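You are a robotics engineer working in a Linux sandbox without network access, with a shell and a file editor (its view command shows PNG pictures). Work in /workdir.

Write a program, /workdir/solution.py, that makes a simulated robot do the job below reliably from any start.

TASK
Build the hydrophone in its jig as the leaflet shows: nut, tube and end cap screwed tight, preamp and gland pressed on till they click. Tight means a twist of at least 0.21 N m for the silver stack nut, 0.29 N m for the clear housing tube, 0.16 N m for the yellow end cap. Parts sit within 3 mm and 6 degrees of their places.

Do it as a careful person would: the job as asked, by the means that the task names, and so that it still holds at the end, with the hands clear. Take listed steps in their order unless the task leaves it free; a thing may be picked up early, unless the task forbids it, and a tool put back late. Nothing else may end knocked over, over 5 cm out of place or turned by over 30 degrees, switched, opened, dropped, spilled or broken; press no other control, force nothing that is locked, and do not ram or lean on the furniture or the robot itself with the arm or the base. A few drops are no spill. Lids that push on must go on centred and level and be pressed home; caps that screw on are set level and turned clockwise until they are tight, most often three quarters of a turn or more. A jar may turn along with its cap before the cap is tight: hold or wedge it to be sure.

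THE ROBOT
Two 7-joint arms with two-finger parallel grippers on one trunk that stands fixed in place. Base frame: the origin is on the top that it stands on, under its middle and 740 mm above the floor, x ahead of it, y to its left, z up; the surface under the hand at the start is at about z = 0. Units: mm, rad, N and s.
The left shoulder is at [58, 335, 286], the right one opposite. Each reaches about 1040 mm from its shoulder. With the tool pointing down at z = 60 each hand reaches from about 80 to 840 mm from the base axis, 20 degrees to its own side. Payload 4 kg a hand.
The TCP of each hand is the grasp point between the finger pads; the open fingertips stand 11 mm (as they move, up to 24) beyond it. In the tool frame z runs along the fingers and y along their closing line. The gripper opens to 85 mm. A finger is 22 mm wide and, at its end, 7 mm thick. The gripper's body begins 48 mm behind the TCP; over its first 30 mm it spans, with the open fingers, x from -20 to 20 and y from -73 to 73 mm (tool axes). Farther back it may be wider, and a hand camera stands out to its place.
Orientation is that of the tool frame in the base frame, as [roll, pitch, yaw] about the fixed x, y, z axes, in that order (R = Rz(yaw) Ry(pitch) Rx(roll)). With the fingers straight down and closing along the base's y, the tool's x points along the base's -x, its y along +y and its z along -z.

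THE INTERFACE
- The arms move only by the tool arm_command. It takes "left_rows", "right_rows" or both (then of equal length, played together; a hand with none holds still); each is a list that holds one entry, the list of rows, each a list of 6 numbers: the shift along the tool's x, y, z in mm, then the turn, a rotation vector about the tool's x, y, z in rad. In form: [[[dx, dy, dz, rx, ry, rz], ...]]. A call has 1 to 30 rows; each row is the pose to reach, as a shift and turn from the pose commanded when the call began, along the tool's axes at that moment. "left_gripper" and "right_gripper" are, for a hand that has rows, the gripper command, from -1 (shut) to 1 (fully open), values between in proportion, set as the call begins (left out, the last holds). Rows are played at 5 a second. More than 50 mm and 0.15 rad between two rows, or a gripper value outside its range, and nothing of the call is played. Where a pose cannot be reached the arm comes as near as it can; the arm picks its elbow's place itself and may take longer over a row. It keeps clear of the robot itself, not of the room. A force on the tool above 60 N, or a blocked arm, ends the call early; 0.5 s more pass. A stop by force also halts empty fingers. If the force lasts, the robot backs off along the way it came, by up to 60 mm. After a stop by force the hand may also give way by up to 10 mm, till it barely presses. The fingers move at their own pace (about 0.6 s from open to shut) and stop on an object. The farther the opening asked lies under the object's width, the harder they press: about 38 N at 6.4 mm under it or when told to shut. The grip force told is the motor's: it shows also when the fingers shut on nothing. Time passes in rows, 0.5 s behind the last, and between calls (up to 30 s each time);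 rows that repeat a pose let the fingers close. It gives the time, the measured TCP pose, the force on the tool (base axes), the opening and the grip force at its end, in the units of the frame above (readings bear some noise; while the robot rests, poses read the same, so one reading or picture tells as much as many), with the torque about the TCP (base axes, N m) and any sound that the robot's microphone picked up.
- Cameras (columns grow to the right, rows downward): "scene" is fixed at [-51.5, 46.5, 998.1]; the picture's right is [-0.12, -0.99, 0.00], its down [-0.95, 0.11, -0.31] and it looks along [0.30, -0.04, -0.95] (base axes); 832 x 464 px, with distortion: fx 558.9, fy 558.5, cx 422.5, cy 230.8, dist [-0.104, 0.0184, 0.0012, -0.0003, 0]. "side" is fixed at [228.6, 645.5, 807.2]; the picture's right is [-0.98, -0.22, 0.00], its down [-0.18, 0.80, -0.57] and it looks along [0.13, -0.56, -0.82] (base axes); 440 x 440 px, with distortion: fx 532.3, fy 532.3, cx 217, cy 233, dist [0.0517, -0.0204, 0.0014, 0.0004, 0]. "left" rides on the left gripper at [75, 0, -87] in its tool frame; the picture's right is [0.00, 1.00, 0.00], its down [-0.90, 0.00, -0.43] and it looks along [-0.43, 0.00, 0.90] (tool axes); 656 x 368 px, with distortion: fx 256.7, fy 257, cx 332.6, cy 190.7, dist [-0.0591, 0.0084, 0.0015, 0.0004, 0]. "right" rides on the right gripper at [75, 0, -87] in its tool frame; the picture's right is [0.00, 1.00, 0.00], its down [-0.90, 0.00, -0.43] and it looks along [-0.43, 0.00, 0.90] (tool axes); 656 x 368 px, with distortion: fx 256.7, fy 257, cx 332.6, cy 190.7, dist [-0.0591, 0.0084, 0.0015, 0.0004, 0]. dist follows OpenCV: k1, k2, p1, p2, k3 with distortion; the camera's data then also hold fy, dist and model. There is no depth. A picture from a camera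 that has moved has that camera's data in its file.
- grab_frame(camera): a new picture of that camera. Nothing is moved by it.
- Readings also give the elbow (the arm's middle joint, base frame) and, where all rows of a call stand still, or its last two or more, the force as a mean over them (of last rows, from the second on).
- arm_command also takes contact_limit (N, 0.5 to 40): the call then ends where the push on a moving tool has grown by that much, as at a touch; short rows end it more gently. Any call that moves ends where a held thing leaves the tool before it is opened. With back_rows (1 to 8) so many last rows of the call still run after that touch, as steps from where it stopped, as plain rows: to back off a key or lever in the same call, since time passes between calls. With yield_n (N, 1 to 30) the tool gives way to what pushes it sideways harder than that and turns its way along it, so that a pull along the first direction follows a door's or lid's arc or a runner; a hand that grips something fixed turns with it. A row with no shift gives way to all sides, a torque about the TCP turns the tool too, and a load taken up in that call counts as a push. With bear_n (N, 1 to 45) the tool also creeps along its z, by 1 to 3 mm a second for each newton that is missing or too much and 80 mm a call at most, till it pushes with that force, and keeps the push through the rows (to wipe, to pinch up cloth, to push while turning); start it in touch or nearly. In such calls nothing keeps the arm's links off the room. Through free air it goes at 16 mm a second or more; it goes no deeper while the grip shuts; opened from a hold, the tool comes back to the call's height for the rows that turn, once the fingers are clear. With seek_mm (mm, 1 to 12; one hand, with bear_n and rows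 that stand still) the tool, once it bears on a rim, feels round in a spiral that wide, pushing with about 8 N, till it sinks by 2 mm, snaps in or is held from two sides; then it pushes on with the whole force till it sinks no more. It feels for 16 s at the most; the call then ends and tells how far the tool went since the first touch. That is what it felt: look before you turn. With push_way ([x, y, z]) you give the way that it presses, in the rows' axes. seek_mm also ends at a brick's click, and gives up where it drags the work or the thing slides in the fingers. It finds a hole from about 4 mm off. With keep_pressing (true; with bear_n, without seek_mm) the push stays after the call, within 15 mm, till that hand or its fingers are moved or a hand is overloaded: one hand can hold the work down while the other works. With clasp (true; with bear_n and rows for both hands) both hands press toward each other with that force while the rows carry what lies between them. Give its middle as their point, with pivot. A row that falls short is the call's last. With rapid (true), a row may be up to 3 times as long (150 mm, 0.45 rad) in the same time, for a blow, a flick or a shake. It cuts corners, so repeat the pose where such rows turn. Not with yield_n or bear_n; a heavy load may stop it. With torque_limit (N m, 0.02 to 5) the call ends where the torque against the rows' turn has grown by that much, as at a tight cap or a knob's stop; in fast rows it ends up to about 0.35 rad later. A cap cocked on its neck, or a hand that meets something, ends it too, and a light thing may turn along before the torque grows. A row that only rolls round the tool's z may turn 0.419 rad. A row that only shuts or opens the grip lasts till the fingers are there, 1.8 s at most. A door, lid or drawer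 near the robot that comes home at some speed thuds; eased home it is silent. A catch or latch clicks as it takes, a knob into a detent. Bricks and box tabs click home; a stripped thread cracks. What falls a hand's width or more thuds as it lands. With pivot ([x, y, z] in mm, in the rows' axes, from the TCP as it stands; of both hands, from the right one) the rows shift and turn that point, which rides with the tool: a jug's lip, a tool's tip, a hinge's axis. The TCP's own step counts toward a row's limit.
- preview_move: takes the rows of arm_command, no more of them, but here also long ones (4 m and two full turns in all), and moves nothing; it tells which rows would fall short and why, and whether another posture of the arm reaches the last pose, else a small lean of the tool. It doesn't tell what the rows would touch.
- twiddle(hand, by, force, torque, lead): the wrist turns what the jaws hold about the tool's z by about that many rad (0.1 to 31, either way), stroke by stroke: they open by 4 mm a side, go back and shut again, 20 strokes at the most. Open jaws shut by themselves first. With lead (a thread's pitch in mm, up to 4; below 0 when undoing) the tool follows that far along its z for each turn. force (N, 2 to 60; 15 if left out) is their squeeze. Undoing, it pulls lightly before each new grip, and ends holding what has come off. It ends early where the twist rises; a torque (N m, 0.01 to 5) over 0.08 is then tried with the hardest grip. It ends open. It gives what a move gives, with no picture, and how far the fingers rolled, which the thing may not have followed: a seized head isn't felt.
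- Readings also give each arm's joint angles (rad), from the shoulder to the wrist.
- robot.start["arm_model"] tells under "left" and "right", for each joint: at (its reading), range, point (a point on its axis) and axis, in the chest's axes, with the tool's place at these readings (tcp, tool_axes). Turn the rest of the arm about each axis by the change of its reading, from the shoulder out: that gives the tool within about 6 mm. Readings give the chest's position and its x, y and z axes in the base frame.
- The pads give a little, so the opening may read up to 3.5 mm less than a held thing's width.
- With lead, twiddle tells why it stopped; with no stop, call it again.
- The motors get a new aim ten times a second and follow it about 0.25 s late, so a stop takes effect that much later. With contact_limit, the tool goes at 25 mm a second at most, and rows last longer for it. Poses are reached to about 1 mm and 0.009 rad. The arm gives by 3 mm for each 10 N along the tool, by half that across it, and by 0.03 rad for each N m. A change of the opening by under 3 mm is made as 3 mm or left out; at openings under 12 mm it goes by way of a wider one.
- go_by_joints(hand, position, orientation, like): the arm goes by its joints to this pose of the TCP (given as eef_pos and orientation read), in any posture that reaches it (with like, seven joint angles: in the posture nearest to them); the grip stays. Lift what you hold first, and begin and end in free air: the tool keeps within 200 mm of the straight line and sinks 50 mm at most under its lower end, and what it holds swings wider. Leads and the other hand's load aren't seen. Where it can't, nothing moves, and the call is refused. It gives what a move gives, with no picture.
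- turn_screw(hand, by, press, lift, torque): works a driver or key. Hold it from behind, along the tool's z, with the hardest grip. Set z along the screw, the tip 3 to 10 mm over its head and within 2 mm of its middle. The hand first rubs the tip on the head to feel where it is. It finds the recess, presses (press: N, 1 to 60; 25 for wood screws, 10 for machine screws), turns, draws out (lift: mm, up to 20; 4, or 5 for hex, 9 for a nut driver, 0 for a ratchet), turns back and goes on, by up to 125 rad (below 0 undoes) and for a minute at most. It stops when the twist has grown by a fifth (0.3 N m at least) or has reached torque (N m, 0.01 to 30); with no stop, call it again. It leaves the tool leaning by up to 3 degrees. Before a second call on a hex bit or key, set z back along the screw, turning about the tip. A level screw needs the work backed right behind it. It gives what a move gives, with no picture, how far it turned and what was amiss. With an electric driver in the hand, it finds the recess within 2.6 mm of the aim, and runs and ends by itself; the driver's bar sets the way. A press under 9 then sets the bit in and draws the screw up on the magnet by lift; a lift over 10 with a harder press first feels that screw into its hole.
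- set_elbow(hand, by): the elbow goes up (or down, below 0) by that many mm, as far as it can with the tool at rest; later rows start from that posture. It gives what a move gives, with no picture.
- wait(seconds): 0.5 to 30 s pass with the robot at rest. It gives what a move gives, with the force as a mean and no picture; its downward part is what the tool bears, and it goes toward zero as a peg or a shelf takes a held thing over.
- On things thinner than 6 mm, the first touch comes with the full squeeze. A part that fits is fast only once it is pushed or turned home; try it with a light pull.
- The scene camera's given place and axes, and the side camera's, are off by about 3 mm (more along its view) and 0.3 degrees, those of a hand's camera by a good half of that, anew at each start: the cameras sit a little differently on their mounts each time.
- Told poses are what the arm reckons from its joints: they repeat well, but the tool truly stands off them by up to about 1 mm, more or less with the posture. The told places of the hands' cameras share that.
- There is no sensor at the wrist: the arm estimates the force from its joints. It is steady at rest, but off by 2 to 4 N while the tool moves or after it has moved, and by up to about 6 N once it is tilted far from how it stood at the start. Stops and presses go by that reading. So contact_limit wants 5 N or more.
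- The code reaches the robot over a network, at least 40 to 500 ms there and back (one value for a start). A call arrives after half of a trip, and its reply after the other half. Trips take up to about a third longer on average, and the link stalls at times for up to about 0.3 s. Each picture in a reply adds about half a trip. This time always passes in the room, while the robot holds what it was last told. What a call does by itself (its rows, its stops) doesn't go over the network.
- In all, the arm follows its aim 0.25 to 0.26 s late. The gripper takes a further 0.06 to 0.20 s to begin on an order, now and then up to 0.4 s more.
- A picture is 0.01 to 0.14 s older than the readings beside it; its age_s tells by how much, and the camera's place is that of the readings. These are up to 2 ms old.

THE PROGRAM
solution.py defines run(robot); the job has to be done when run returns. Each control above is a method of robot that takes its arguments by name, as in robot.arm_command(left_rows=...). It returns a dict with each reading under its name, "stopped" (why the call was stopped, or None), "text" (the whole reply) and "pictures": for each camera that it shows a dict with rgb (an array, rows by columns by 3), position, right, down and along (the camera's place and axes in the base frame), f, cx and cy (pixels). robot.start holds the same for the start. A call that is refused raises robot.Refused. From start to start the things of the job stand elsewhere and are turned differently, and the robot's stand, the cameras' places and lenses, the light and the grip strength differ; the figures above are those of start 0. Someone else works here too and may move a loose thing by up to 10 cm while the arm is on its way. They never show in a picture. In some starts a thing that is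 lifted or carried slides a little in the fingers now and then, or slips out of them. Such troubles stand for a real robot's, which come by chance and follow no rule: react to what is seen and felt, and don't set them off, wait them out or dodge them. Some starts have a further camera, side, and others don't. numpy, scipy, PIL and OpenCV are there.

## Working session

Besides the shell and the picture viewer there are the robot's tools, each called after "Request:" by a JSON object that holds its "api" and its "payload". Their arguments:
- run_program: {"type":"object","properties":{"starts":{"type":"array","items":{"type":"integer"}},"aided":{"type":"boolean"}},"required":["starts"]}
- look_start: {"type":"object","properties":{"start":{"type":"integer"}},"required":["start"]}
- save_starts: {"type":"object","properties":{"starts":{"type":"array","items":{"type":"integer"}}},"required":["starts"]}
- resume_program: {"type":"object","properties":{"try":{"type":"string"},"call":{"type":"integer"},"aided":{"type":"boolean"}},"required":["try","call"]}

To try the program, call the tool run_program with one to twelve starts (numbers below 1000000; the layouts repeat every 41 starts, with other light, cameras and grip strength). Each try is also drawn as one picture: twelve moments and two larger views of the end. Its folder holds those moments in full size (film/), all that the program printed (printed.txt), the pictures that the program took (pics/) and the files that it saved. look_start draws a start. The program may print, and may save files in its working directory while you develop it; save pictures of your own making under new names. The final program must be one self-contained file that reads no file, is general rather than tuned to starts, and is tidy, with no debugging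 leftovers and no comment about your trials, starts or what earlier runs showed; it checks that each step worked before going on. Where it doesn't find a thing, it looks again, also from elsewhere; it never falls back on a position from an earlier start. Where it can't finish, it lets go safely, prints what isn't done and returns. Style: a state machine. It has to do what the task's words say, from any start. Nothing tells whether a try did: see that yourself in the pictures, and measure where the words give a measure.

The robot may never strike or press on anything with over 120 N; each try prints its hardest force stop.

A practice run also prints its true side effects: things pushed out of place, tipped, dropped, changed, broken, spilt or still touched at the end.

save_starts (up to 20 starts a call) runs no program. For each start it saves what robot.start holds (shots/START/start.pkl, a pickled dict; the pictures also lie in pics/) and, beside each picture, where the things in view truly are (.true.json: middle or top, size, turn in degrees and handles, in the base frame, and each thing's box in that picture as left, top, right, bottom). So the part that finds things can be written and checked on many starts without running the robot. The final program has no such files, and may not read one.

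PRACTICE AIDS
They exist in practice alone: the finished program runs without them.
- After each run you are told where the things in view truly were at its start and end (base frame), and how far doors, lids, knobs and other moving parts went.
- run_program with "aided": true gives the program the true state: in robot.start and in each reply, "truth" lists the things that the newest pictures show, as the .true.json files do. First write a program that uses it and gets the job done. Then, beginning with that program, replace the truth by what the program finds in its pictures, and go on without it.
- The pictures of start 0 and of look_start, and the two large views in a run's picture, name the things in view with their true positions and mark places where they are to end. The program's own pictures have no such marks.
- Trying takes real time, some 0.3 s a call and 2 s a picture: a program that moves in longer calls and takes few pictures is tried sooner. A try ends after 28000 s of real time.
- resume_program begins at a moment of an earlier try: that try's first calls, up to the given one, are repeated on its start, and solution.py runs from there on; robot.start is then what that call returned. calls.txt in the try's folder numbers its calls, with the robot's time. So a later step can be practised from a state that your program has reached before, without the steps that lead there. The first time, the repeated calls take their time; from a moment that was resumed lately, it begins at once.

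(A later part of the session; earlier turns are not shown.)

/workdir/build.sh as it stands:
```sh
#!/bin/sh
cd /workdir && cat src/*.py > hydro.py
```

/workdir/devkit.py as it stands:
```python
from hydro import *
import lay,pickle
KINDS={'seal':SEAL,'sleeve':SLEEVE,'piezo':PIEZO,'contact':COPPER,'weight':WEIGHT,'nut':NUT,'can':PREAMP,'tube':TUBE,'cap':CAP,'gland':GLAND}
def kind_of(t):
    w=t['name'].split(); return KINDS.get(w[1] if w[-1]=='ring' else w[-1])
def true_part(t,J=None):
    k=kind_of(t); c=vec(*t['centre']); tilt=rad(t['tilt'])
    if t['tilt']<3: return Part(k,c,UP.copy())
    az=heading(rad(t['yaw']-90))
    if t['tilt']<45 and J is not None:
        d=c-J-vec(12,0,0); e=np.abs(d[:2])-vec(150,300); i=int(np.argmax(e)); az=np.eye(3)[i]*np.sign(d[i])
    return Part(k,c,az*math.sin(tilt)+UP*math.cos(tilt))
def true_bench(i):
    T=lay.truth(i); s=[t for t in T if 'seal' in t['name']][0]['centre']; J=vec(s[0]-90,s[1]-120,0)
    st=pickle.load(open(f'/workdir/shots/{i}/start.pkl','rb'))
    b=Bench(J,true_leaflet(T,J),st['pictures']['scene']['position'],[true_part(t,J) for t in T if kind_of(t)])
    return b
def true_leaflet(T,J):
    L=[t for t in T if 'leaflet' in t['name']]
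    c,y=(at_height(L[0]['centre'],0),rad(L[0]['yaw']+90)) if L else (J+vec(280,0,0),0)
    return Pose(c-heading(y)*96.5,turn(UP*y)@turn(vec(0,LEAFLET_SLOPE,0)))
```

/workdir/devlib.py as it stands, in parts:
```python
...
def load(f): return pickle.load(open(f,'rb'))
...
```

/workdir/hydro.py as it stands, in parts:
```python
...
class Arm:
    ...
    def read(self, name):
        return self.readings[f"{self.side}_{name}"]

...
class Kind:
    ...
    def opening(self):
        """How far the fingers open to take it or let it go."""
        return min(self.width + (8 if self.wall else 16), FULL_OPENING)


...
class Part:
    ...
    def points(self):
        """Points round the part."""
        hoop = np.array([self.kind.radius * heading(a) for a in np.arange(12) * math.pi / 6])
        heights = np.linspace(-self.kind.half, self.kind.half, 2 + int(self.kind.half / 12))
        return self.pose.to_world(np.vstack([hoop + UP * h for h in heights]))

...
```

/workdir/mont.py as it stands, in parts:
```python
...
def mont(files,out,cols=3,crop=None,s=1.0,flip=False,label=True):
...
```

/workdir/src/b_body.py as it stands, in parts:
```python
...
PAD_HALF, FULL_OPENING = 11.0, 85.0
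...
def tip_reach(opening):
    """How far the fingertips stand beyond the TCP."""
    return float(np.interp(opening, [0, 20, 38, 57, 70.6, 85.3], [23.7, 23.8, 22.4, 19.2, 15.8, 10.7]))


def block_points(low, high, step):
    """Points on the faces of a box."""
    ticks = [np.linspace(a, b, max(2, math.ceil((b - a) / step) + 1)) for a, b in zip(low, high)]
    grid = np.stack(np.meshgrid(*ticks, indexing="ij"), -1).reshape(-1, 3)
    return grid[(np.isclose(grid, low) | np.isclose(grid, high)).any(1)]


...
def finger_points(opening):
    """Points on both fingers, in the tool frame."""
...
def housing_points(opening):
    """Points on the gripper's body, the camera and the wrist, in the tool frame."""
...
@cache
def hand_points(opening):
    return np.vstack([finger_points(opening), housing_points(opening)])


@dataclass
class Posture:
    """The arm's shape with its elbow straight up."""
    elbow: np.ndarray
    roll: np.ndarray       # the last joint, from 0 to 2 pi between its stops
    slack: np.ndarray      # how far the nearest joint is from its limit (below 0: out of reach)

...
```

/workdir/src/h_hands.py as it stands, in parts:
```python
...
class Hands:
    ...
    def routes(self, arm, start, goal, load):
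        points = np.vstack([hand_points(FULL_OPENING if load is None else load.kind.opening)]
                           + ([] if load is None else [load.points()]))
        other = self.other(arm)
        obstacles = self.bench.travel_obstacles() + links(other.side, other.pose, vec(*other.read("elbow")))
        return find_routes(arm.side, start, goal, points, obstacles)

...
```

```bash
cd /workdir
cat > shotlib.py <<'E'
import pickle,cv2,numpy as np,glob
def shots(run):
    d=pickle.load(open(f'/workdir/runs/{run}/shots.pkl','rb'))
    for s in d['shots']: s['pic']['rgb']=cv2.imdecode(s['pic']['png'],1)
    return d
E
python - <<'E'
from shotlib import *; from mont import mont
d=shots('024_start7')
S=d['shots']; print([(i,s['tag'],s['cam']) for i,s in enumerate(S)])
mont([s['pic']['rgb'][:,:,::-1] for s in S[3:9]],'v/a.png',cols=2)
E
```

```text
[(0, 'scene', 'scene'), (1, 'park', 'left'), (2, 'park', 'right'), (3, 'cal0', 'left'), (4, 'cal1', 'left'), (5, 'cal2', 'left'), (6, 'cal3', 'left'), (7, 'cal4', 'left'), (8, 'cal5', 'left'), (9, 'look piezo ring', 'left'), (10, 'hover piezo ring', 'left'), (11, 'look sleeve', 'left'), (12, 'hover sleeve', 'left'), (13, 'look seal ring', 'left'), (14, 'hover seal ring', 'left'), (15, 'look housing tube', 'left'), (16, 'hover housing tube', 'left'), (17, 'cal0', 'right'), (18, 'cal1', 'right'), (19, 'cal2', 'right'), (20, 'cal3', 'right'), (21, 'cal4', 'right'), (22, 'cal5', 'right'), (23, 'look contact ring', 'right'), (24, 'hover contact ring', 'right'), (25, 'look tail weight', 'right'), (26, 'hover tail weight', 'right'), (27, 'look stack nut', 'right'), (28, 'hover stack nut', 'right'), (29, 'look preamp', 'right'), (30, 'hover preamp', 'right'), (31, 'look end cap', 'right'), (32, 'hover end cap', 'right'), (33, 'look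 cable gland', 'right'), (34, 'hover cable gland', 'right'), (35, 'end', 'scene')]
```

View /workdir/v/a.png

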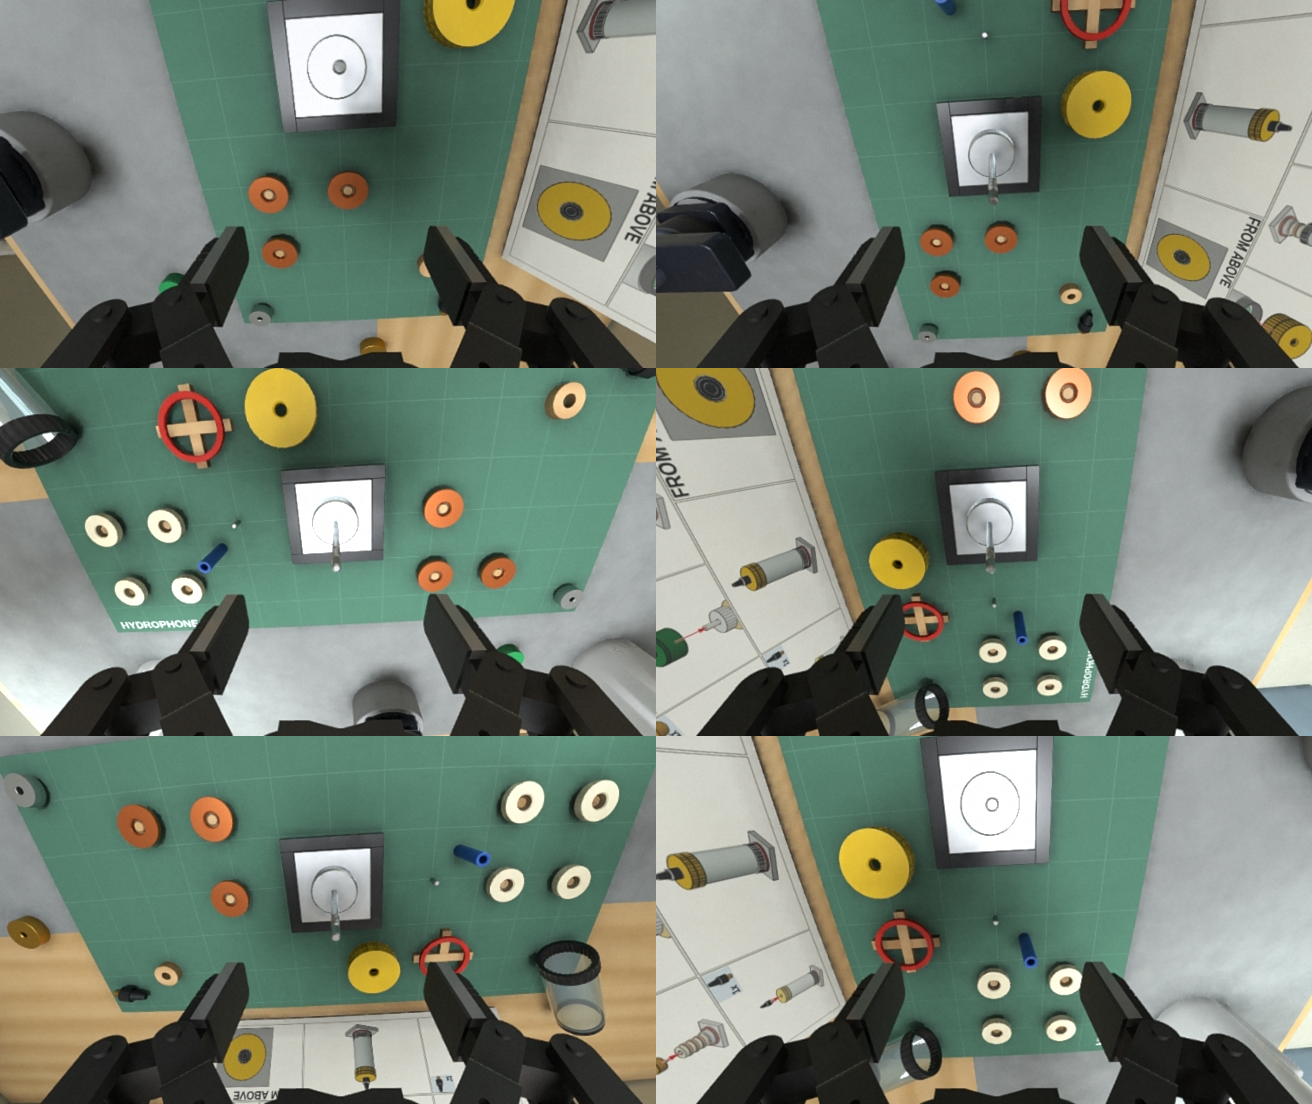

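```bash
cd /workdir; python - <<'E'
from shotlib import *; from mont import mont
d=shots('024_start7')
S=d['shots']
mont([s['pic']['rgb'][:,:,::-1] for s in S[9:17]+S[23:35]],'v/a.png',cols=4,crop=(160,0,500,300))
E
```

```text
(no output)
```

View /workdir/v/a.png

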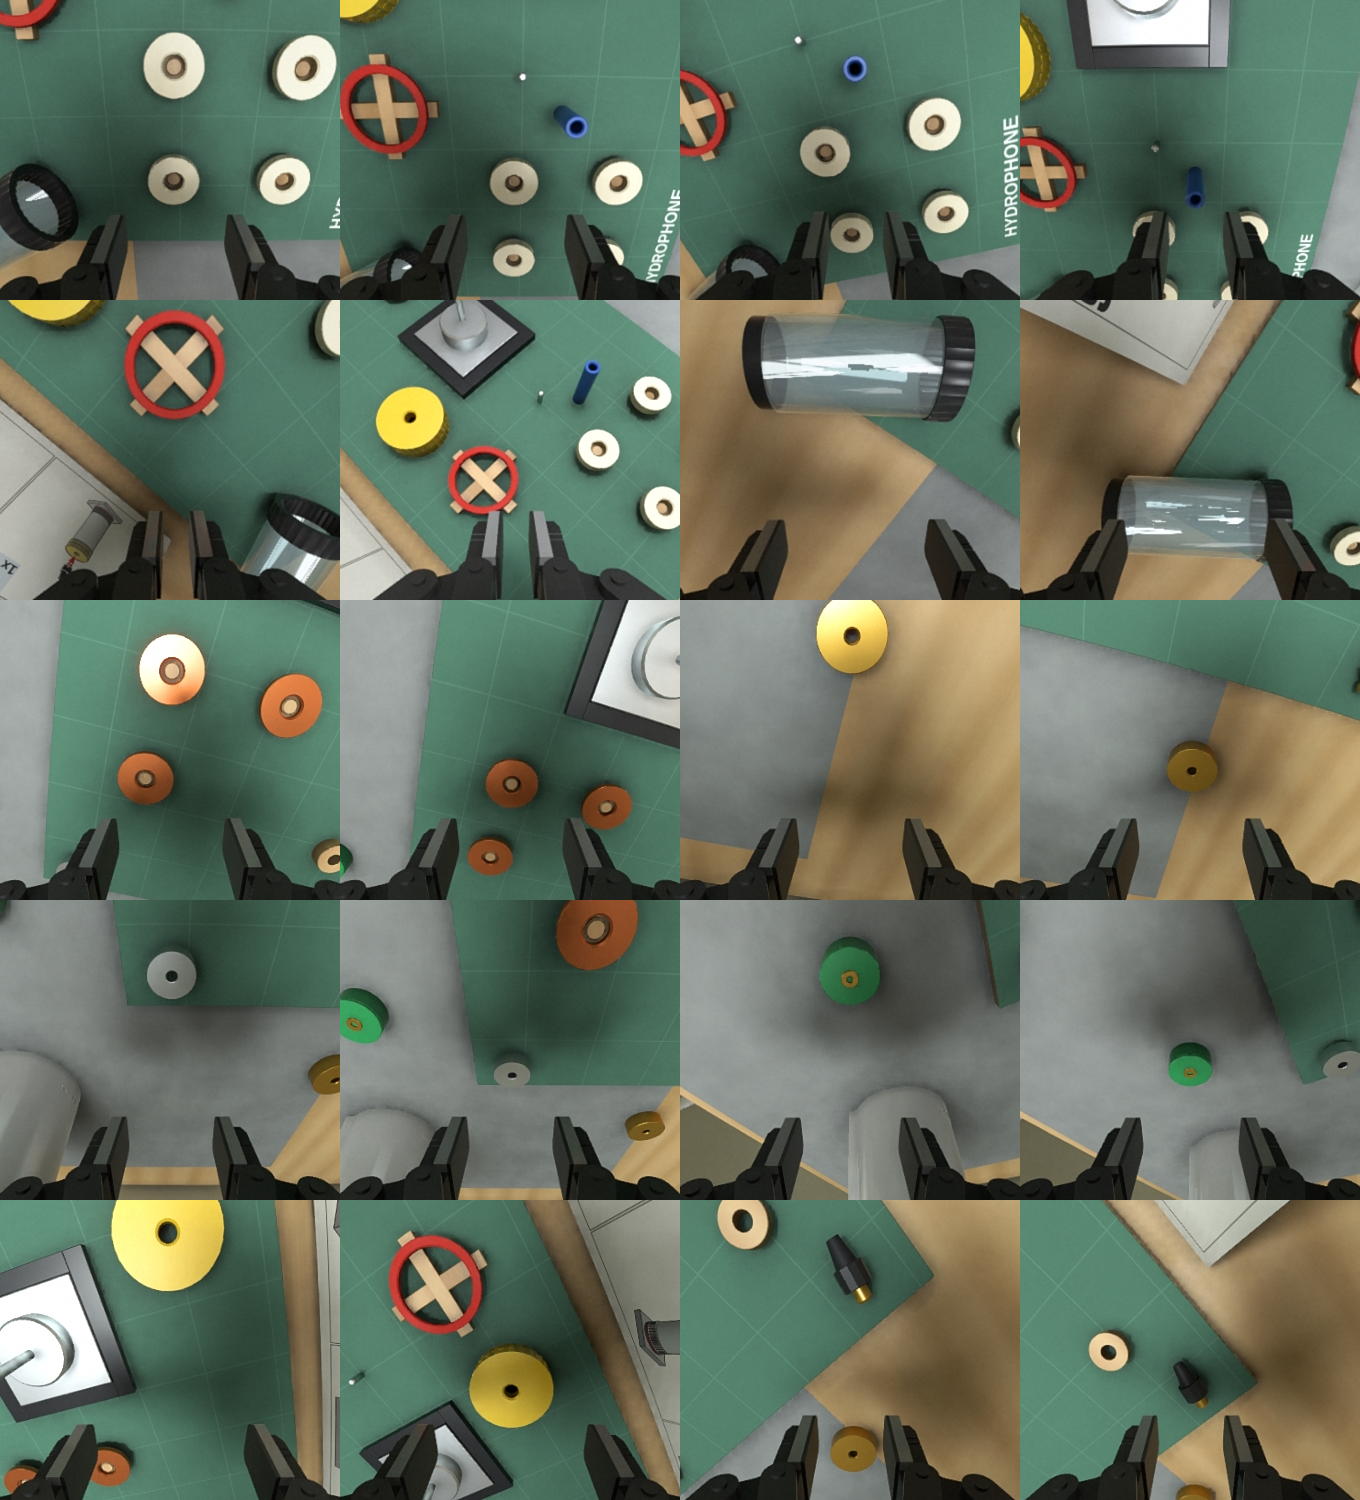

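```bash
cd /workdir; python - <<'E'
import re
p='src/b_body.py'; s=open(p).read()
s=s.replace('''@cache
def hand_points(opening):
    return np.vstack([finger_points(opening), housing_points(opening)])
''','''@cache
def hand_points(opening):
    return np.vstack([finger_points(opening), housing_points(opening)])


@cache
def hand_envelope():
    """Points round all that the hand may take up, whatever its opening."""
    return np.vstack([block_points((-14, -54, -46), (14, 54, tip_reach(0)), 10), hand_points(FULL_OPENING)])
''')
open(p,'w').write(s)
p='src/h_hands.py'; s=open(p).read()
s=s.replace('''        points = np.vstack([hand_points(FULL_OPENING if load is None else load.kind.opening)]
                           + ([] if load is None else [load.points()]))
''','''        points = hand_envelope() if load is None else np.vstack([hand_envelope(), load.points()])
''')
open(p,'w').write(s)
E
./build.sh; cp collect.py solution.py; python - <<'E'
import pickle
for st in (0,7,13,17):
    d=pickle.load(open(f'/workdir/runs/024_start{st}/shots.pkl','rb')); last={}
    for s in d['shots']:
        for t in s['truth']:
            if 'ring' in t['name'] or 'leaf' in t['name']: continue
            v=(tuple(t['centre']),t['yaw'])
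            if t['name'] in last and last[t['name']]!=v: print(st,s['tag'],s['cam'],t['name'],last[t['name']],v)
            last[t['name']]=v
E
```

```text
13 look sleeve left clear housing tube ((433.0, 93.0, 36.0), -115.0) ((414.0, 102.0, 36.0), 156.0)
13 look sleeve left black cable gland ((433.0, -404.0, 19.0), 106.0) ((425.0, -406.0, 19.0), -164.0)
13 look seal ring left clear housing tube ((414.0, 102.0, 36.0), 156.0) ((445.0, 87.0, 36.0), -28.0)
13 look seal ring left hydrophone foot ((355.0, -140.0, 66.0), -90.0) ((355.0, -135.0, 70.0), -90.0)
```

Request:
{"api": "run_program", "payload": {"starts": [42,43,44,45,46,47,49,50,51,52,53,54], "aided": true}}

```text
start 42: the program ran to its end; ended at 147 s after 117 calls; force stops 0; side effects: none; picture: runs/025_start42/film.png
truly, at the start (base frame, mm): red seal ring middle [395.0, 80.0, 20.0], turned -88.0 degrees; blue insulating sleeve middle [255.0, 82.0, 32.0], turned -92.0 degrees; cream piezo ring middle [310.0, 130.0, 21.0], turned -94.0 degrees; copper contact ring middle [235.0, -145.0, 20.0], turned -85.0 degrees; cream piezo ring middle [310.0, 200.0, 21.0], turned -89.0 degrees; copper contact ring middle [235.0, -215.0, 20.0], turned -89.0 degrees; cream piezo ring middle [235.0, 130.0, 21.0], turned -89.0 degrees; copper contact ring middle [310.0, -145.0, 20.0], turned -90.0 degrees; cream piezo ring middle [235.0, 200.0, 21.0], turned -94.0 degrees; brass tail weight middle [310.0, -215.0, 16.0], turned -92.0 degrees; silver stack nut middle [166.0, -241.0, 16.0], turned -61.0 degrees; green preamp can middle [200.0, -293.0, 18.0], turned 91.0 degrees; clear housing tube middle [485.0, 192.0, 33.0], turned -76.0 degrees; yellow end cap middle [370.0, -317.0,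 19.0], turned 98.0 degrees; black cable gland middle [427.0, -187.0, 18.0], turned -138.0 degrees; hydrophone leaflet middle [593.0, -60.0, 133.0], turned -92.0 degrees
truly, at the end (base frame, mm): red seal ring middle [395.0, 80.0, 20.0], turned -88.0 degrees; blue insulating sleeve middle [255.0, 82.0, 32.0], turned -92.0 degrees; cream piezo ring middle [310.0, 130.0, 21.0], turned -94.0 degrees; copper contact ring middle [235.0, -145.0, 20.0], turned -85.0 degrees; cream piezo ring middle [310.0, 200.0, 21.0], turned -89.0 degrees; copper contact ring middle [235.0, -215.0, 20.0], turned -89.0 degrees; cream piezo ring middle [235.0, 130.0, 21.0], turned -89.0 degrees; copper contact ring middle [310.0, -145.0, 20.0], turned -90.0 degrees; cream piezo ring middle [235.0, 200.0, 21.0], turned -94.0 degrees; brass tail weight middle [310.0, -215.0, 16.0], turned -92.0 degrees; silver stack nut middle [166.0, -241.0, 16.0], turned -61.0 degrees; green preamp can middle [200.0, -293.0, 18.0], turned 91.0 degrees; clear housing tube middle [485.0, 192.0, 33.0], turned -76.0 degrees; yellow end cap middle [370.0, -317.0, 19.0], turned 98.0 degrees; black cable gland middle [427.0, -187.0, 18.0], turned -138.0 degrees
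real 66 00:58:07

start 43: the program ran to its end; ended at 130 s after 110 calls; force stops 0; side effects: none; picture: runs/025_start43/film.png
truly, at the start (base frame, mm): red seal ring middle [445.0, 130.0, 20.0], turned -88.0 degrees; blue insulating sleeve middle [319.0, 339.0, 23.0], turned -160.0 degrees; cream piezo ring middle [360.0, 180.0, 21.0], turned -94.0 degrees; copper contact ring middle [285.0, -95.0, 20.0], turned -85.0 degrees; cream piezo ring middle [360.0, 250.0, 21.0], turned -89.0 degrees; copper contact ring middle [285.0, -165.0, 20.0], turned -89.0 degrees; cream piezo ring middle [285.0, 180.0, 21.0], turned -89.0 degrees; copper contact ring middle [360.0, -95.0, 20.0], turned -90.0 degrees; cream piezo ring middle [285.0, 250.0, 21.0], turned -94.0 degrees; brass tail weight middle [360.0, -225.0, 16.0], turned 31.0 degrees; silver stack nut middle [147.0, -221.0, 7.0], turned -43.0 degrees; green preamp can middle [293.0, -287.0, 18.0], turned -76.0 degrees; clear housing tube middle [456.0, 318.0, 35.0], turned 57.0 degrees; yellow end cap middle [450.0, -110.0, 19.0], turned -85.0 degrees; black cable gland middle [431.0, -266.0, 19.0], turned 137.0 degrees; hydrophone leaflet middle [646.0, -14.0, 133.0], turned -90.0 degrees
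truly, at the end (base frame, mm): red seal ring middle [445.0, 130.0, 20.0], turned -88.0 degrees; blue insulating sleeve middle [319.0, 339.0, 23.0], turned -160.0 degrees; cream piezo ring middle [360.0, 180.0, 21.0], turned -94.0 degrees; copper contact ring middle [285.0, -95.0, 20.0], turned -85.0 degrees; cream piezo ring middle [360.0, 250.0, 21.0], turned -89.0 degrees; copper contact ring middle [285.0, -165.0, 20.0], turned -89.0 degrees; cream piezo ring middle [285.0, 180.0, 21.0], turned -89.0 degrees; copper contact ring middle [360.0, -95.0, 20.0], turned -90.0 degrees; cream piezo ring middle [285.0, 250.0, 21.0], turned -94.0 degrees; brass tail weight middle [360.0, -225.0, 16.0], turned 31.0 degrees; silver stack nut middle [147.0, -221.0, 7.0], turned -43.0 degrees; green preamp can middle [293.0, -287.0, 18.0], turned -76.0 degrees; clear housing tube middle [456.0, 318.0, 35.0], turned 57.0 degrees; yellow end cap middle [450.0, -110.0, 19.0], turned -85.0 degrees; black cable gland middle [431.0, -266.0, 19.0], turned 137.0 degrees
real 59 00:58:11

start 44: the program ran to its end; ended at 138 s after 110 calls; force stops 0; side effects: none; picture: runs/025_start44/film.png
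truly, at the start (base frame, mm): red seal ring middle [395.0, 80.0, 20.0], turned -88.0 degrees; blue insulating sleeve middle [168.0, 185.0, 32.0], turned 143.0 degrees; cream piezo ring middle [310.0, 130.0, 21.0], turned -94.0 degrees; copper contact ring middle [235.0, -145.0, 20.0], turned -85.0 degrees; cream piezo ring middle [310.0, 200.0, 21.0], turned -89.0 degrees; copper contact ring middle [235.0, -215.0, 20.0], turned -89.0 degrees; cream piezo ring middle [235.0, 130.0, 21.0], turned -89.0 degrees; copper contact ring middle [310.0, -145.0, 20.0], turned -90.0 degrees; cream piezo ring middle [235.0, 200.0, 21.0], turned -94.0 degrees; brass tail weight middle [272.0, -302.0, 16.0], turned -117.0 degrees; silver stack nut middle [184.0, -254.0, 16.0], turned 86.0 degrees; green preamp can middle [323.0, -402.0, 9.0], turned 94.0 degrees; clear housing tube middle [373.0, 290.0, 32.0], turned 62.0 degrees; yellow end cap middle [425.0, -82.0, 19.0], turned 16.0 degrees; black cable gland middle [424.0, -185.0, 19.0], turned 56.0 degrees; hydrophone leaflet middle [588.0, -13.0, 133.0], turned -89.0 degrees
truly, at the end (base frame, mm): red seal ring middle [395.0, 80.0, 20.0], turned -88.0 degrees; blue insulating sleeve middle [168.0, 185.0, 32.0], turned 143.0 degrees; cream piezo ring middle [310.0, 130.0, 21.0], turned -94.0 degrees; copper contact ring middle [235.0, -145.0, 20.0], turned -85.0 degrees; cream piezo ring middle [310.0, 200.0, 21.0], turned -89.0 degrees; copper contact ring middle [235.0, -215.0, 20.0], turned -89.0 degrees; cream piezo ring middle [235.0, 130.0, 21.0], turned -89.0 degrees; copper contact ring middle [310.0, -145.0, 20.0], turned -90.0 degrees; cream piezo ring middle [235.0, 200.0, 21.0], turned -94.0 degrees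; brass tail weight middle [272.0, -302.0, 16.0], turned -117.0 degrees; silver stack nut middle [184.0, -254.0, 16.0], turned 85.0 degrees; green preamp can middle [323.0, -402.0, 9.0], turned 94.0 degrees; clear housing tube middle [403.0, 397.0, 27.0], turned 141.0 degrees; yellow end cap middle [425.0, -82.0, 19.0], turned 16.0 degrees; black cable gland middle [417.0, -180.0, 19.0], turned 141.0 degrees
real 61 00:58:01

start 45: the program ran to its end; ended at 140 s after 110 calls; force stops 0; side effects: none; picture: runs/025_start45/film.png
truly, at the start (base frame, mm): red seal ring middle [445.0, 130.0, 20.0], turned -88.0 degrees; blue insulating sleeve middle [268.0, 296.0, 32.0], turned -56.0 degrees; cream piezo ring middle [360.0, 180.0, 21.0], turned -94.0 degrees; copper contact ring middle [285.0, -95.0, 20.0], turned -85.0 degrees; cream piezo ring middle [360.0, 250.0, 21.0], turned -89.0 degrees; copper contact ring middle [285.0, -165.0, 20.0], turned -89.0 degrees; cream piezo ring middle [285.0, 180.0, 21.0], turned -89.0 degrees; copper contact ring middle [360.0, -95.0, 20.0], turned -90.0 degrees; cream piezo ring middle [285.0, 250.0, 21.0], turned -94.0 degrees; brass tail weight middle [323.0, -344.0, 7.0], turned 13.0 degrees; silver stack nut middle [89.0, -179.0, 7.0], turned -103.0 degrees; green preamp can middle [202.0, -311.0, 9.0], turned -18.0 degrees; clear housing tube middle [412.0, 339.0, 27.0], turned -176.0 degrees; yellow end cap middle [450.0, -110.0, 19.0], turned -85.0 degrees; black cable gland middle [409.0, -51.0, 19.0], turned -16.0 degrees; hydrophone foot middle [355.0, 10.0, 66.0], turned -90.0 degrees
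truly, at the end (base frame, mm): red seal ring middle [445.0, 130.0, 20.0], turned -88.0 degrees; blue insulating sleeve middle [268.0, 296.0, 32.0], turned -56.0 degrees; cream piezo ring middle [360.0, 180.0, 21.0], turned -94.0 degrees; copper contact ring middle [285.0, -95.0, 20.0], turned -85.0 degrees; cream piezo ring middle [360.0, 250.0, 21.0], turned -89.0 degrees; copper contact ring middle [285.0, -165.0, 20.0], turned -89.0 degrees; cream piezo ring middle [285.0, 180.0, 21.0], turned -89.0 degrees; copper contact ring middle [360.0, -95.0, 20.0], turned -90.0 degrees; cream piezo ring middle [285.0, 250.0, 21.0], turned -94.0 degrees; brass tail weight middle [323.0, -344.0, 7.0], turned 13.0 degrees; silver stack nut middle [89.0, -179.0, 7.0], turned -103.0 degrees; green preamp can middle [202.0, -311.0, 9.0], turned -18.0 degrees; clear housing tube middle [412.0, 339.0, 27.0], turned -176.0 degrees; yellow end cap middle [450.0, -110.0, 19.0], turned -85.0 degrees; black cable gland middle [409.0, -51.0, 19.0], turned -16.0 degrees
real 61 00:58:01

start 46: the program ran to its end; ended at 129 s after 112 calls; force stops 0; side effects: none; picture: runs/025_start46/film.png
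truly, at the start (base frame, mm): red seal ring middle [445.0, 80.0, 20.0], turned -88.0 degrees; blue insulating sleeve middle [398.0, 312.0, 23.0], turned -127.0 degrees; cream piezo ring middle [360.0, 130.0, 21.0], turned -94.0 degrees; copper contact ring middle [285.0, -145.0, 20.0], turned -85.0 degrees; cream piezo ring middle [360.0, 200.0, 21.0], turned -89.0 degrees; copper contact ring middle [285.0, -215.0, 20.0], turned -89.0 degrees; cream piezo ring middle [285.0, 130.0, 21.0], turned -89.0 degrees; copper contact ring middle [360.0, -145.0, 20.0], turned -90.0 degrees; cream piezo ring middle [285.0, 200.0, 21.0], turned -94.0 degrees; brass tail weight middle [373.0, -229.0, 16.0], turned 142.0 degrees; silver stack nut middle [226.0, -237.0, 16.0], turned 4.0 degrees; green preamp can middle [362.0, -337.0, 18.0], turned 120.0 degrees; clear housing tube middle [484.0, 176.0, 35.0], turned -113.0 degrees; yellow end cap middle [478.0, -328.0, 19.0], turned -104.0 degrees; black cable gland middle [419.0, -147.0, 18.0], turned -140.0 degrees; hydrophone foot middle [355.0, -40.0, 66.0], turned -90.0 degrees
truly, at the end (base frame, mm): red seal ring middle [445.0, 80.0, 20.0], turned -88.0 degrees; blue insulating sleeve middle [398.0, 312.0, 23.0], turned -127.0 degrees; cream piezo ring middle [360.0, 130.0, 21.0], turned -94.0 degrees; copper contact ring middle [285.0, -145.0, 20.0], turned -85.0 degrees; cream piezo ring middle [360.0, 200.0, 21.0], turned -89.0 degrees; copper contact ring middle [285.0, -215.0, 20.0], turned -89.0 degrees; cream piezo ring middle [285.0, 130.0, 21.0], turned -89.0 degrees; copper contact ring middle [360.0, -145.0, 20.0], turned -90.0 degrees; cream piezo ring middle [285.0, 200.0, 21.0], turned -94.0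 degrees; brass tail weight middle [373.0, -229.0, 16.0], turned 142.0 degrees; silver stack nut middle [226.0, -237.0, 16.0], turned 4.0 degrees; green preamp can middle [362.0, -337.0, 18.0], turned 120.0 degrees; clear housing tube middle [484.0, 176.0, 35.0], turned -113.0 degrees; yellow end cap middle [478.0, -328.0, 19.0], turned -104.0 degrees; black cable gland middle [419.0, -147.0, 18.0], turned -140.0 degrees
real 61 00:58:13

start 47: the program ran to its end; ended at 142 s after 108 calls; force stops 0; side effects: none; picture: runs/025_start47/film.png
truly, at the start (base frame, mm): red seal ring middle [445.0, 130.0, 20.0], turned -88.0 degrees; blue insulating sleeve middle [391.0, 340.0, 23.0], turned -60.0 degrees; cream piezo ring middle [360.0, 180.0, 21.0], turned -94.0 degrees; copper contact ring middle [285.0, -95.0, 20.0], turned -85.0 degrees; cream piezo ring middle [360.0, 250.0, 21.0], turned -89.0 degrees; copper contact ring middle [285.0, -165.0, 20.0], turned -89.0 degrees; cream piezo ring middle [285.0, 180.0, 21.0], turned -89.0 degrees; copper contact ring middle [360.0, -95.0, 20.0], turned -90.0 degrees; cream piezo ring middle [285.0, 250.0, 21.0], turned -94.0 degrees; brass tail weight middle [219.0, -202.0, 16.0], turned 130.0 degrees; silver stack nut middle [361.0, -201.0, 16.0], turned 115.0 degrees; green preamp can middle [216.0, -324.0, 9.0], turned 115.0 degrees; clear housing tube middle [445.0, -6.0, 36.0], turned 77.0 degrees; yellow end cap middle [468.0, -339.0, 10.0], turned -96.0 degrees; black cable gland middle [421.0, 68.0, 19.0], turned -144.0 degrees; hydrophone leaflet middle [635.0, -9.0, 133.0], turned -88.0 degrees
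truly, at the end (base frame, mm): red seal ring middle [445.0, 130.0, 20.0], turned -88.0 degrees; blue insulating sleeve middle [391.0, 340.0, 23.0], turned -60.0 degrees; cream piezo ring middle [360.0, 180.0, 21.0], turned -94.0 degrees; copper contact ring middle [285.0, -95.0, 20.0], turned -85.0 degrees; cream piezo ring middle [360.0, 250.0, 21.0], turned -89.0 degrees; copper contact ring middle [285.0, -165.0, 20.0], turned -89.0 degrees; cream piezo ring middle [285.0, 180.0, 21.0], turned -89.0 degrees; copper contact ring middle [360.0, -95.0, 20.0], turned -90.0 degrees; cream piezo ring middle [285.0, 250.0, 21.0], turned -94.0 degrees; brass tail weight middle [219.0, -202.0, 16.0], turned 130.0 degrees; silver stack nut middle [361.0, -201.0, 16.0], turned 115.0 degrees; green preamp can middle [216.0, -324.0, 9.0], turned 115.0 degrees; clear housing tube middle [445.0, -6.0, 36.0], turned 77.0 degrees; yellow end cap middle [468.0, -339.0, 10.0], turned -96.0 degrees; black cable gland middle [421.0, 68.0, 19.0], turned -144.0 degrees
NOWAY look housing tube left [372.  11. 109.]
real 63 00:58:13

start 49: the program ran to its end; ended at 181 s after 110 calls; force stops 0; side effects: none; picture: runs/025_start49/film.png
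truly, at the start (base frame, mm): red seal ring middle [395.0, 30.0, 20.0], turned -88.0 degrees; blue insulating sleeve middle [348.0, -23.0, 32.0], turned 173.0 degrees; cream piezo ring middle [310.0, 80.0, 21.0], turned -94.0 degrees; copper contact ring middle [235.0, -195.0, 20.0], turned -85.0 degrees; cream piezo ring middle [310.0, 150.0, 21.0], turned -89.0 degrees; copper contact ring middle [235.0, -265.0, 20.0], turned -89.0 degrees; cream piezo ring middle [235.0, 80.0, 21.0], turned -89.0 degrees; copper contact ring middle [310.0, -195.0, 20.0], turned -90.0 degrees; cream piezo ring middle [235.0, 150.0, 21.0], turned -94.0 degrees; brass tail weight middle [252.0, -347.0, 16.0], turned 168.0 degrees; silver stack nut middle [288.0, -452.0, 7.0], turned -173.0 degrees; green preamp can middle [195.0, -319.0, 18.0], turned 14.0 degrees; clear housing tube middle [367.0, 240.0, 32.0], turned 91.0 degrees; yellow end cap middle [400.0, -132.0, 19.0], turned -114.0 degrees; black cable gland middle [397.0, -406.0, 9.0], turned -92.0 degrees; hydrophone leaflet middle [592.0, -87.0, 133.0], turned -92.0 degrees
truly, at the end (base frame, mm): red seal ring middle [395.0, 30.0, 20.0], turned -88.0 degrees; blue insulating sleeve middle [348.0, -23.0, 32.0], turned 173.0 degrees; cream piezo ring middle [310.0, 80.0, 21.0], turned -94.0 degrees; copper contact ring middle [235.0, -195.0, 20.0], turned -85.0 degrees; cream piezo ring middle [310.0, 150.0, 21.0], turned -89.0 degrees; copper contact ring middle [235.0, -265.0, 20.0], turned -89.0 degrees; cream piezo ring middle [235.0, 80.0, 21.0], turned -89.0 degrees; copper contact ring middle [310.0, -195.0, 20.0], turned -90.0 degrees; cream piezo ring middle [235.0, 150.0, 21.0], turned -94.0 degrees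; brass tail weight middle [252.0, -347.0, 16.0], turned 168.0 degrees; silver stack nut middle [288.0, -452.0, 7.0], turned -173.0 degrees; green preamp can middle [195.0, -319.0, 18.0], turned 14.0 degrees; clear housing tube middle [367.0, 240.0, 32.0], turned 91.0 degrees; yellow end cap middle [400.0, -132.0, 19.0], turned -114.0 degrees; black cable gland middle [397.0, -406.0, 9.0], turned -92.0 degrees; hydrophone foot middle [305.0, -90.0, 66.0], turned -90.0 degrees
real 68 00:58:34

start 50: the program ran to its end; ended at 135 s after 109 calls; force stops 0; side effects: none; picture: runs/025_start50/film.png
truly, at the start (base frame, mm): red seal ring middle [395.0, 130.0, 20.0], turned -88.0 degrees; blue insulating sleeve middle [297.0, 77.0, 32.0], turned 17.0 degrees; cream piezo ring middle [310.0, 180.0, 21.0], turned -94.0 degrees; copper contact ring middle [235.0, -95.0, 20.0], turned -85.0 degrees; cream piezo ring middle [310.0, 250.0, 21.0], turned -89.0 degrees; copper contact ring middle [235.0, -165.0, 20.0], turned -89.0 degrees; cream piezo ring middle [235.0, 180.0, 21.0], turned -89.0 degrees; copper contact ring middle [310.0, -95.0, 20.0], turned -90.0 degrees; cream piezo ring middle [235.0, 250.0, 21.0], turned -94.0 degrees; brass tail weight middle [336.0, -202.0, 16.0], turned -55.0 degrees; silver stack nut middle [168.0, -266.0, 16.0], turned 139.0 degrees; green preamp can middle [254.0, -361.0, 9.0], turned 47.0 degrees; clear housing tube middle [389.0, 314.0, 35.0], turned 130.0 degrees; yellow end cap middle [407.0, -23.0, 19.0], turned 119.0 degrees; black cable gland middle [434.0, -233.0, 18.0], turned -89.0 degrees; hydrophone leaflet middle [585.0, -8.0, 133.0], turned -89.0 degrees
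truly, at the end (base frame, mm): red seal ring middle [395.0, 130.0, 20.0], turned -88.0 degrees; blue insulating sleeve middle [297.0, 77.0, 32.0], turned 17.0 degrees; cream piezo ring middle [310.0, 180.0, 21.0], turned -94.0 degrees; copper contact ring middle [235.0, -95.0, 20.0], turned -85.0 degrees; cream piezo ring middle [310.0, 250.0, 21.0], turned -89.0 degrees; copper contact ring middle [235.0, -165.0, 20.0], turned -89.0 degrees; cream piezo ring middle [235.0, 180.0, 21.0], turned -89.0 degrees; copper contact ring middle [310.0, -95.0, 20.0], turned -90.0 degrees; cream piezo ring middle [235.0, 250.0, 21.0], turned -94.0 degrees; brass tail weight middle [336.0, -202.0, 16.0], turned -55.0 degrees; silver stack nut middle [168.0, -266.0, 16.0], turned 139.0 degrees; green preamp can middle [254.0, -361.0, 9.0], turned 47.0 degrees; clear housing tube middle [389.0, 314.0, 35.0], turned 130.0 degrees; yellow end cap middle [407.0, -23.0, 19.0], turned 119.0 degrees; black cable gland middle [434.0, -233.0, 18.0], turned -89.0 degrees
real 59 00:58:24

start 51: the program ran to its end; ended at 151 s after 106 calls; force stops 0; side effects: none; picture: runs/025_start51/film.png
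truly, at the start (base frame, mm): red seal ring middle [445.0, 80.0, 20.0], turned -88.0 degrees; blue insulating sleeve middle [242.0, 167.0, 32.0], turned -29.0 degrees; cream piezo ring middle [360.0, 130.0, 21.0], turned -94.0 degrees; copper contact ring middle [285.0, -145.0, 20.0], turned -85.0 degrees; cream piezo ring middle [360.0, 200.0, 21.0], turned -89.0 degrees; copper contact ring middle [285.0, -215.0, 20.0], turned -89.0 degrees; cream piezo ring middle [285.0, 130.0, 21.0], turned -89.0 degrees; copper contact ring middle [360.0, -145.0, 20.0], turned -90.0 degrees; cream piezo ring middle [285.0, 200.0, 21.0], turned -94.0 degrees; brass tail weight middle [401.0, -246.0, 16.0], turned -176.0 degrees; silver stack nut middle [193.0, -198.0, 7.0], turned -96.0 degrees; green preamp can middle [204.0, -390.0, 9.0], turned 107.0 degrees; clear housing tube middle [505.0, 256.0, 36.0], turned 65.0 degrees; yellow end cap middle [421.0, -360.0, 15.0], turned -133.0 degrees; black cable gland middle [429.0, -70.0, 19.0], turned -107.0 degrees; hydrophone leaflet middle [636.0, -35.0, 133.0], turned -88.0 degrees
truly, at the end (base frame, mm): red seal ring middle [445.0, 80.0, 20.0], turned -88.0 degrees; blue insulating sleeve middle [242.0, 167.0, 32.0], turned -29.0 degrees; cream piezo ring middle [360.0, 130.0, 21.0], turned -94.0 degrees; copper contact ring middle [285.0, -145.0, 20.0], turned -85.0 degrees; cream piezo ring middle [360.0, 200.0, 21.0], turned -89.0 degrees; copper contact ring middle [285.0, -215.0, 20.0], turned -89.0 degrees; cream piezo ring middle [285.0, 130.0, 21.0], turned -89.0 degrees; copper contact ring middle [360.0, -145.0, 20.0], turned -90.0 degrees; cream piezo ring middle [285.0, 200.0, 21.0], turned -94.0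 degrees; brass tail weight middle [401.0, -246.0, 16.0], turned -176.0 degrees; silver stack nut middle [193.0, -198.0, 7.0], turned -96.0 degrees; green preamp can middle [204.0, -390.0, 9.0], turned 107.0 degrees; clear housing tube middle [505.0, 256.0, 36.0], turned 65.0 degrees; yellow end cap middle [421.0, -360.0, 15.0], turned -133.0 degrees; black cable gland middle [429.0, -70.0, 19.0], turned -107.0 degrees
NOWAY look cable gland right [357. -51.  92.]
real 63 00:58:14

start 52: the program ran to its end; ended at 130 s after 112 calls; force stops 0; side effects: none; picture: runs/025_start52/film.png
truly, at the start (base frame, mm): red seal ring middle [395.0, 180.0, 20.0], turned -88.0 degrees; blue insulating sleeve middle [244.0, 139.0, 32.0], turned -171.0 degrees; cream piezo ring middle [310.0, 230.0, 21.0], turned -94.0 degrees; copper contact ring middle [235.0, -45.0, 20.0], turned -85.0 degrees; cream piezo ring middle [310.0, 300.0, 21.0], turned -89.0 degrees; copper contact ring middle [235.0, -115.0, 20.0], turned -89.0 degrees; cream piezo ring middle [235.0, 230.0, 21.0], turned -89.0 degrees; copper contact ring middle [310.0, -45.0, 20.0], turned -90.0 degrees; cream piezo ring middle [235.0, 300.0, 21.0], turned -94.0 degrees; brass tail weight middle [269.0, -243.0, 15.0], turned 170.0 degrees; silver stack nut middle [48.0, -157.0, 7.0], turned 82.0 degrees; green preamp can middle [350.0, -294.0, 9.0], turned 26.0 degrees; clear housing tube middle [443.0, -48.0, 36.0], turned 83.0 degrees; yellow end cap middle [356.0, -167.0, 19.0], turned 151.0 degrees; black cable gland middle [421.0, 20.0, 19.0], turned -71.0 degrees; hydrophone leaflet middle [585.0, 60.0, 133.0], turned -90.0 degrees
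truly, at the end (base frame, mm): red seal ring middle [395.0, 180.0, 20.0], turned -88.0 degrees; blue insulating sleeve middle [244.0, 139.0, 32.0], turned -171.0 degrees; cream piezo ring middle [310.0, 230.0, 21.0], turned -94.0 degrees; copper contact ring middle [235.0, -45.0, 20.0], turned -85.0 degrees; cream piezo ring middle [310.0, 300.0, 21.0], turned -89.0 degrees; copper contact ring middle [235.0, -115.0, 20.0], turned -89.0 degrees; cream piezo ring middle [235.0, 230.0, 21.0], turned -89.0 degrees; copper contact ring middle [310.0, -45.0, 20.0], turned -90.0 degrees; cream piezo ring middle [235.0, 300.0, 21.0], turned -94.0 degrees; brass tail weight middle [269.0, -243.0, 15.0], turned 170.0 degrees; silver stack nut middle [48.0, -157.0, 7.0], turned 82.0 degrees; green preamp can middle [350.0, -294.0, 9.0], turned 26.0 degrees; clear housing tube middle [443.0, -48.0, 36.0], turned 83.0 degrees; yellow end cap middle [356.0, -167.0, 19.0], turned 151.0 degrees; black cable gland middle [421.0, 20.0, 19.0], turned -71.0 degrees
real 61 00:58:27

start 53: the program ran to its end; ended at 119 s after 109 calls; force stops 0; side effects: none; picture: runs/025_start53/film.png
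truly, at the start (base frame, mm): red seal ring middle [395.0, 30.0, 20.0], turned -88.0 degrees; blue insulating sleeve middle [327.0, -33.0, 32.0], turned -149.0 degrees; cream piezo ring middle [310.0, 80.0, 21.0], turned -94.0 degrees; copper contact ring middle [235.0, -195.0, 20.0], turned -85.0 degrees; cream piezo ring middle [310.0, 150.0, 21.0], turned -89.0 degrees; copper contact ring middle [235.0, -265.0, 20.0], turned -89.0 degrees; cream piezo ring middle [235.0, 80.0, 21.0], turned -89.0 degrees; copper contact ring middle [310.0, -195.0, 20.0], turned -90.0 degrees; cream piezo ring middle [235.0, 150.0, 21.0], turned -94.0 degrees; brass tail weight middle [171.0, -393.0, 15.0], turned 7.0 degrees; silver stack nut middle [259.0, -465.0, 7.0], turned 75.0 degrees; green preamp can middle [346.0, -349.0, 18.0], turned -123.0 degrees; clear housing tube middle [380.0, 206.0, 35.0], turned 17.0 degrees; yellow end cap middle [415.0, -168.0, 19.0], turned -19.0 degrees; black cable gland middle [453.0, -352.0, 18.0], turned -86.0 degrees; hydrophone leaflet middle [593.0, -100.0, 133.0], turned -92.0 degrees
truly, at the end (base frame, mm): red seal ring middle [395.0, 30.0, 20.0], turned -88.0 degrees; blue insulating sleeve middle [327.0, -33.0, 32.0], turned -149.0 degrees; cream piezo ring middle [310.0, 80.0, 21.0], turned -94.0 degrees; copper contact ring middle [235.0, -195.0, 20.0], turned -85.0 degrees; cream piezo ring middle [310.0, 150.0, 21.0], turned -89.0 degrees; copper contact ring middle [235.0, -265.0, 20.0], turned -89.0 degrees; cream piezo ring middle [235.0, 80.0, 21.0], turned -89.0 degrees; copper contact ring middle [310.0, -195.0, 20.0], turned -90.0 degrees; cream piezo ring middle [235.0, 150.0, 21.0], turned -94.0 degrees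; brass tail weight middle [171.0, -393.0, 15.0], turned 7.0 degrees; silver stack nut middle [259.0, -465.0, 7.0], turned 75.0 degrees; green preamp can middle [346.0, -349.0, 18.0], turned -123.0 degrees; clear housing tube middle [380.0, 206.0, 35.0], turned 17.0 degrees; yellow end cap middle [415.0, -168.0, 19.0], turned -19.0 degrees; black cable gland middle [453.0, -352.0, 18.0], turned -86.0 degrees; hydrophone foot middle [305.0, -90.0, 66.0], turned -90.0 degrees
real 56 00:57:57

start 54: the program ran to its end; ended at 152 s after 108 calls; force stops 0; side effects: none; picture: runs/025_start54/film.png
truly, at the start (base frame, mm): red seal ring middle [445.0, -20.0, 20.0], turned -88.0 degrees; blue insulating sleeve middle [356.0, -317.0, 32.0], turned 0.0 degrees; cream piezo ring middle [360.0, 30.0, 21.0], turned -94.0 degrees; copper contact ring middle [285.0, -245.0, 20.0], turned -85.0 degrees; cream piezo ring middle [360.0, 100.0, 21.0], turned -89.0 degrees; copper contact ring middle [285.0, -315.0, 20.0], turned -89.0 degrees; cream piezo ring middle [285.0, 30.0, 21.0], turned -89.0 degrees; copper contact ring middle [360.0, -245.0, 20.0], turned -90.0 degrees; cream piezo ring middle [285.0, 100.0, 21.0], turned -94.0 degrees; brass tail weight middle [364.0, -436.0, 16.0], turned -105.0 degrees; silver stack nut middle [255.0, -495.0, 7.0], turned -55.0 degrees; green preamp can middle [253.0, -374.0, 18.0], turned 51.0 degrees; clear housing tube middle [433.0, 93.0, 36.0], turned -115.0 degrees; yellow end cap middle [484.0, -198.0, 19.0], turned -10.0 degrees; black cable gland middle [433.0, -404.0, 19.0], turned 106.0 degrees; hydrophone leaflet middle [642.0, -160.0, 133.0], turned -92.0 degrees
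truly, at the end (base frame, mm): red seal ring middle [445.0, -20.0, 20.0], turned -88.0 degrees; blue insulating sleeve middle [356.0, -317.0, 32.0], turned 0.0 degrees; cream piezo ring middle [360.0, 30.0, 21.0], turned -94.0 degrees; copper contact ring middle [285.0, -245.0, 20.0], turned -85.0 degrees; cream piezo ring middle [360.0, 100.0, 21.0], turned -89.0 degrees; copper contact ring middle [285.0, -315.0, 20.0], turned -89.0 degrees; cream piezo ring middle [285.0, 30.0, 21.0], turned -89.0 degrees; copper contact ring middle [360.0, -245.0, 20.0], turned -90.0 degrees; cream piezo ring middle [285.0, 100.0, 21.0], turned -94.0 degrees; brass tail weight middle [364.0, -436.0, 16.0], turned -105.0 degrees; silver stack nut middle [255.0, -495.0, 7.0], turned -55.0 degrees; green preamp can middle [253.0, -374.0, 18.0], turned 51.0 degrees; clear housing tube middle [433.0, 93.0, 36.0], turned -115.0 degrees; yellow end cap middle [484.0, -198.0, 19.0], turned -10.0 degrees; black cable gland middle [433.0, -404.0, 19.0], turned 106.0 degrees; hydrophone foot middle [355.0, -140.0, 66.0], turned -90.0 degrees
NOWAY hover sleeve left [ 359. -305.  107.]
no grasp seal ring
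real 64 00:58:27
```

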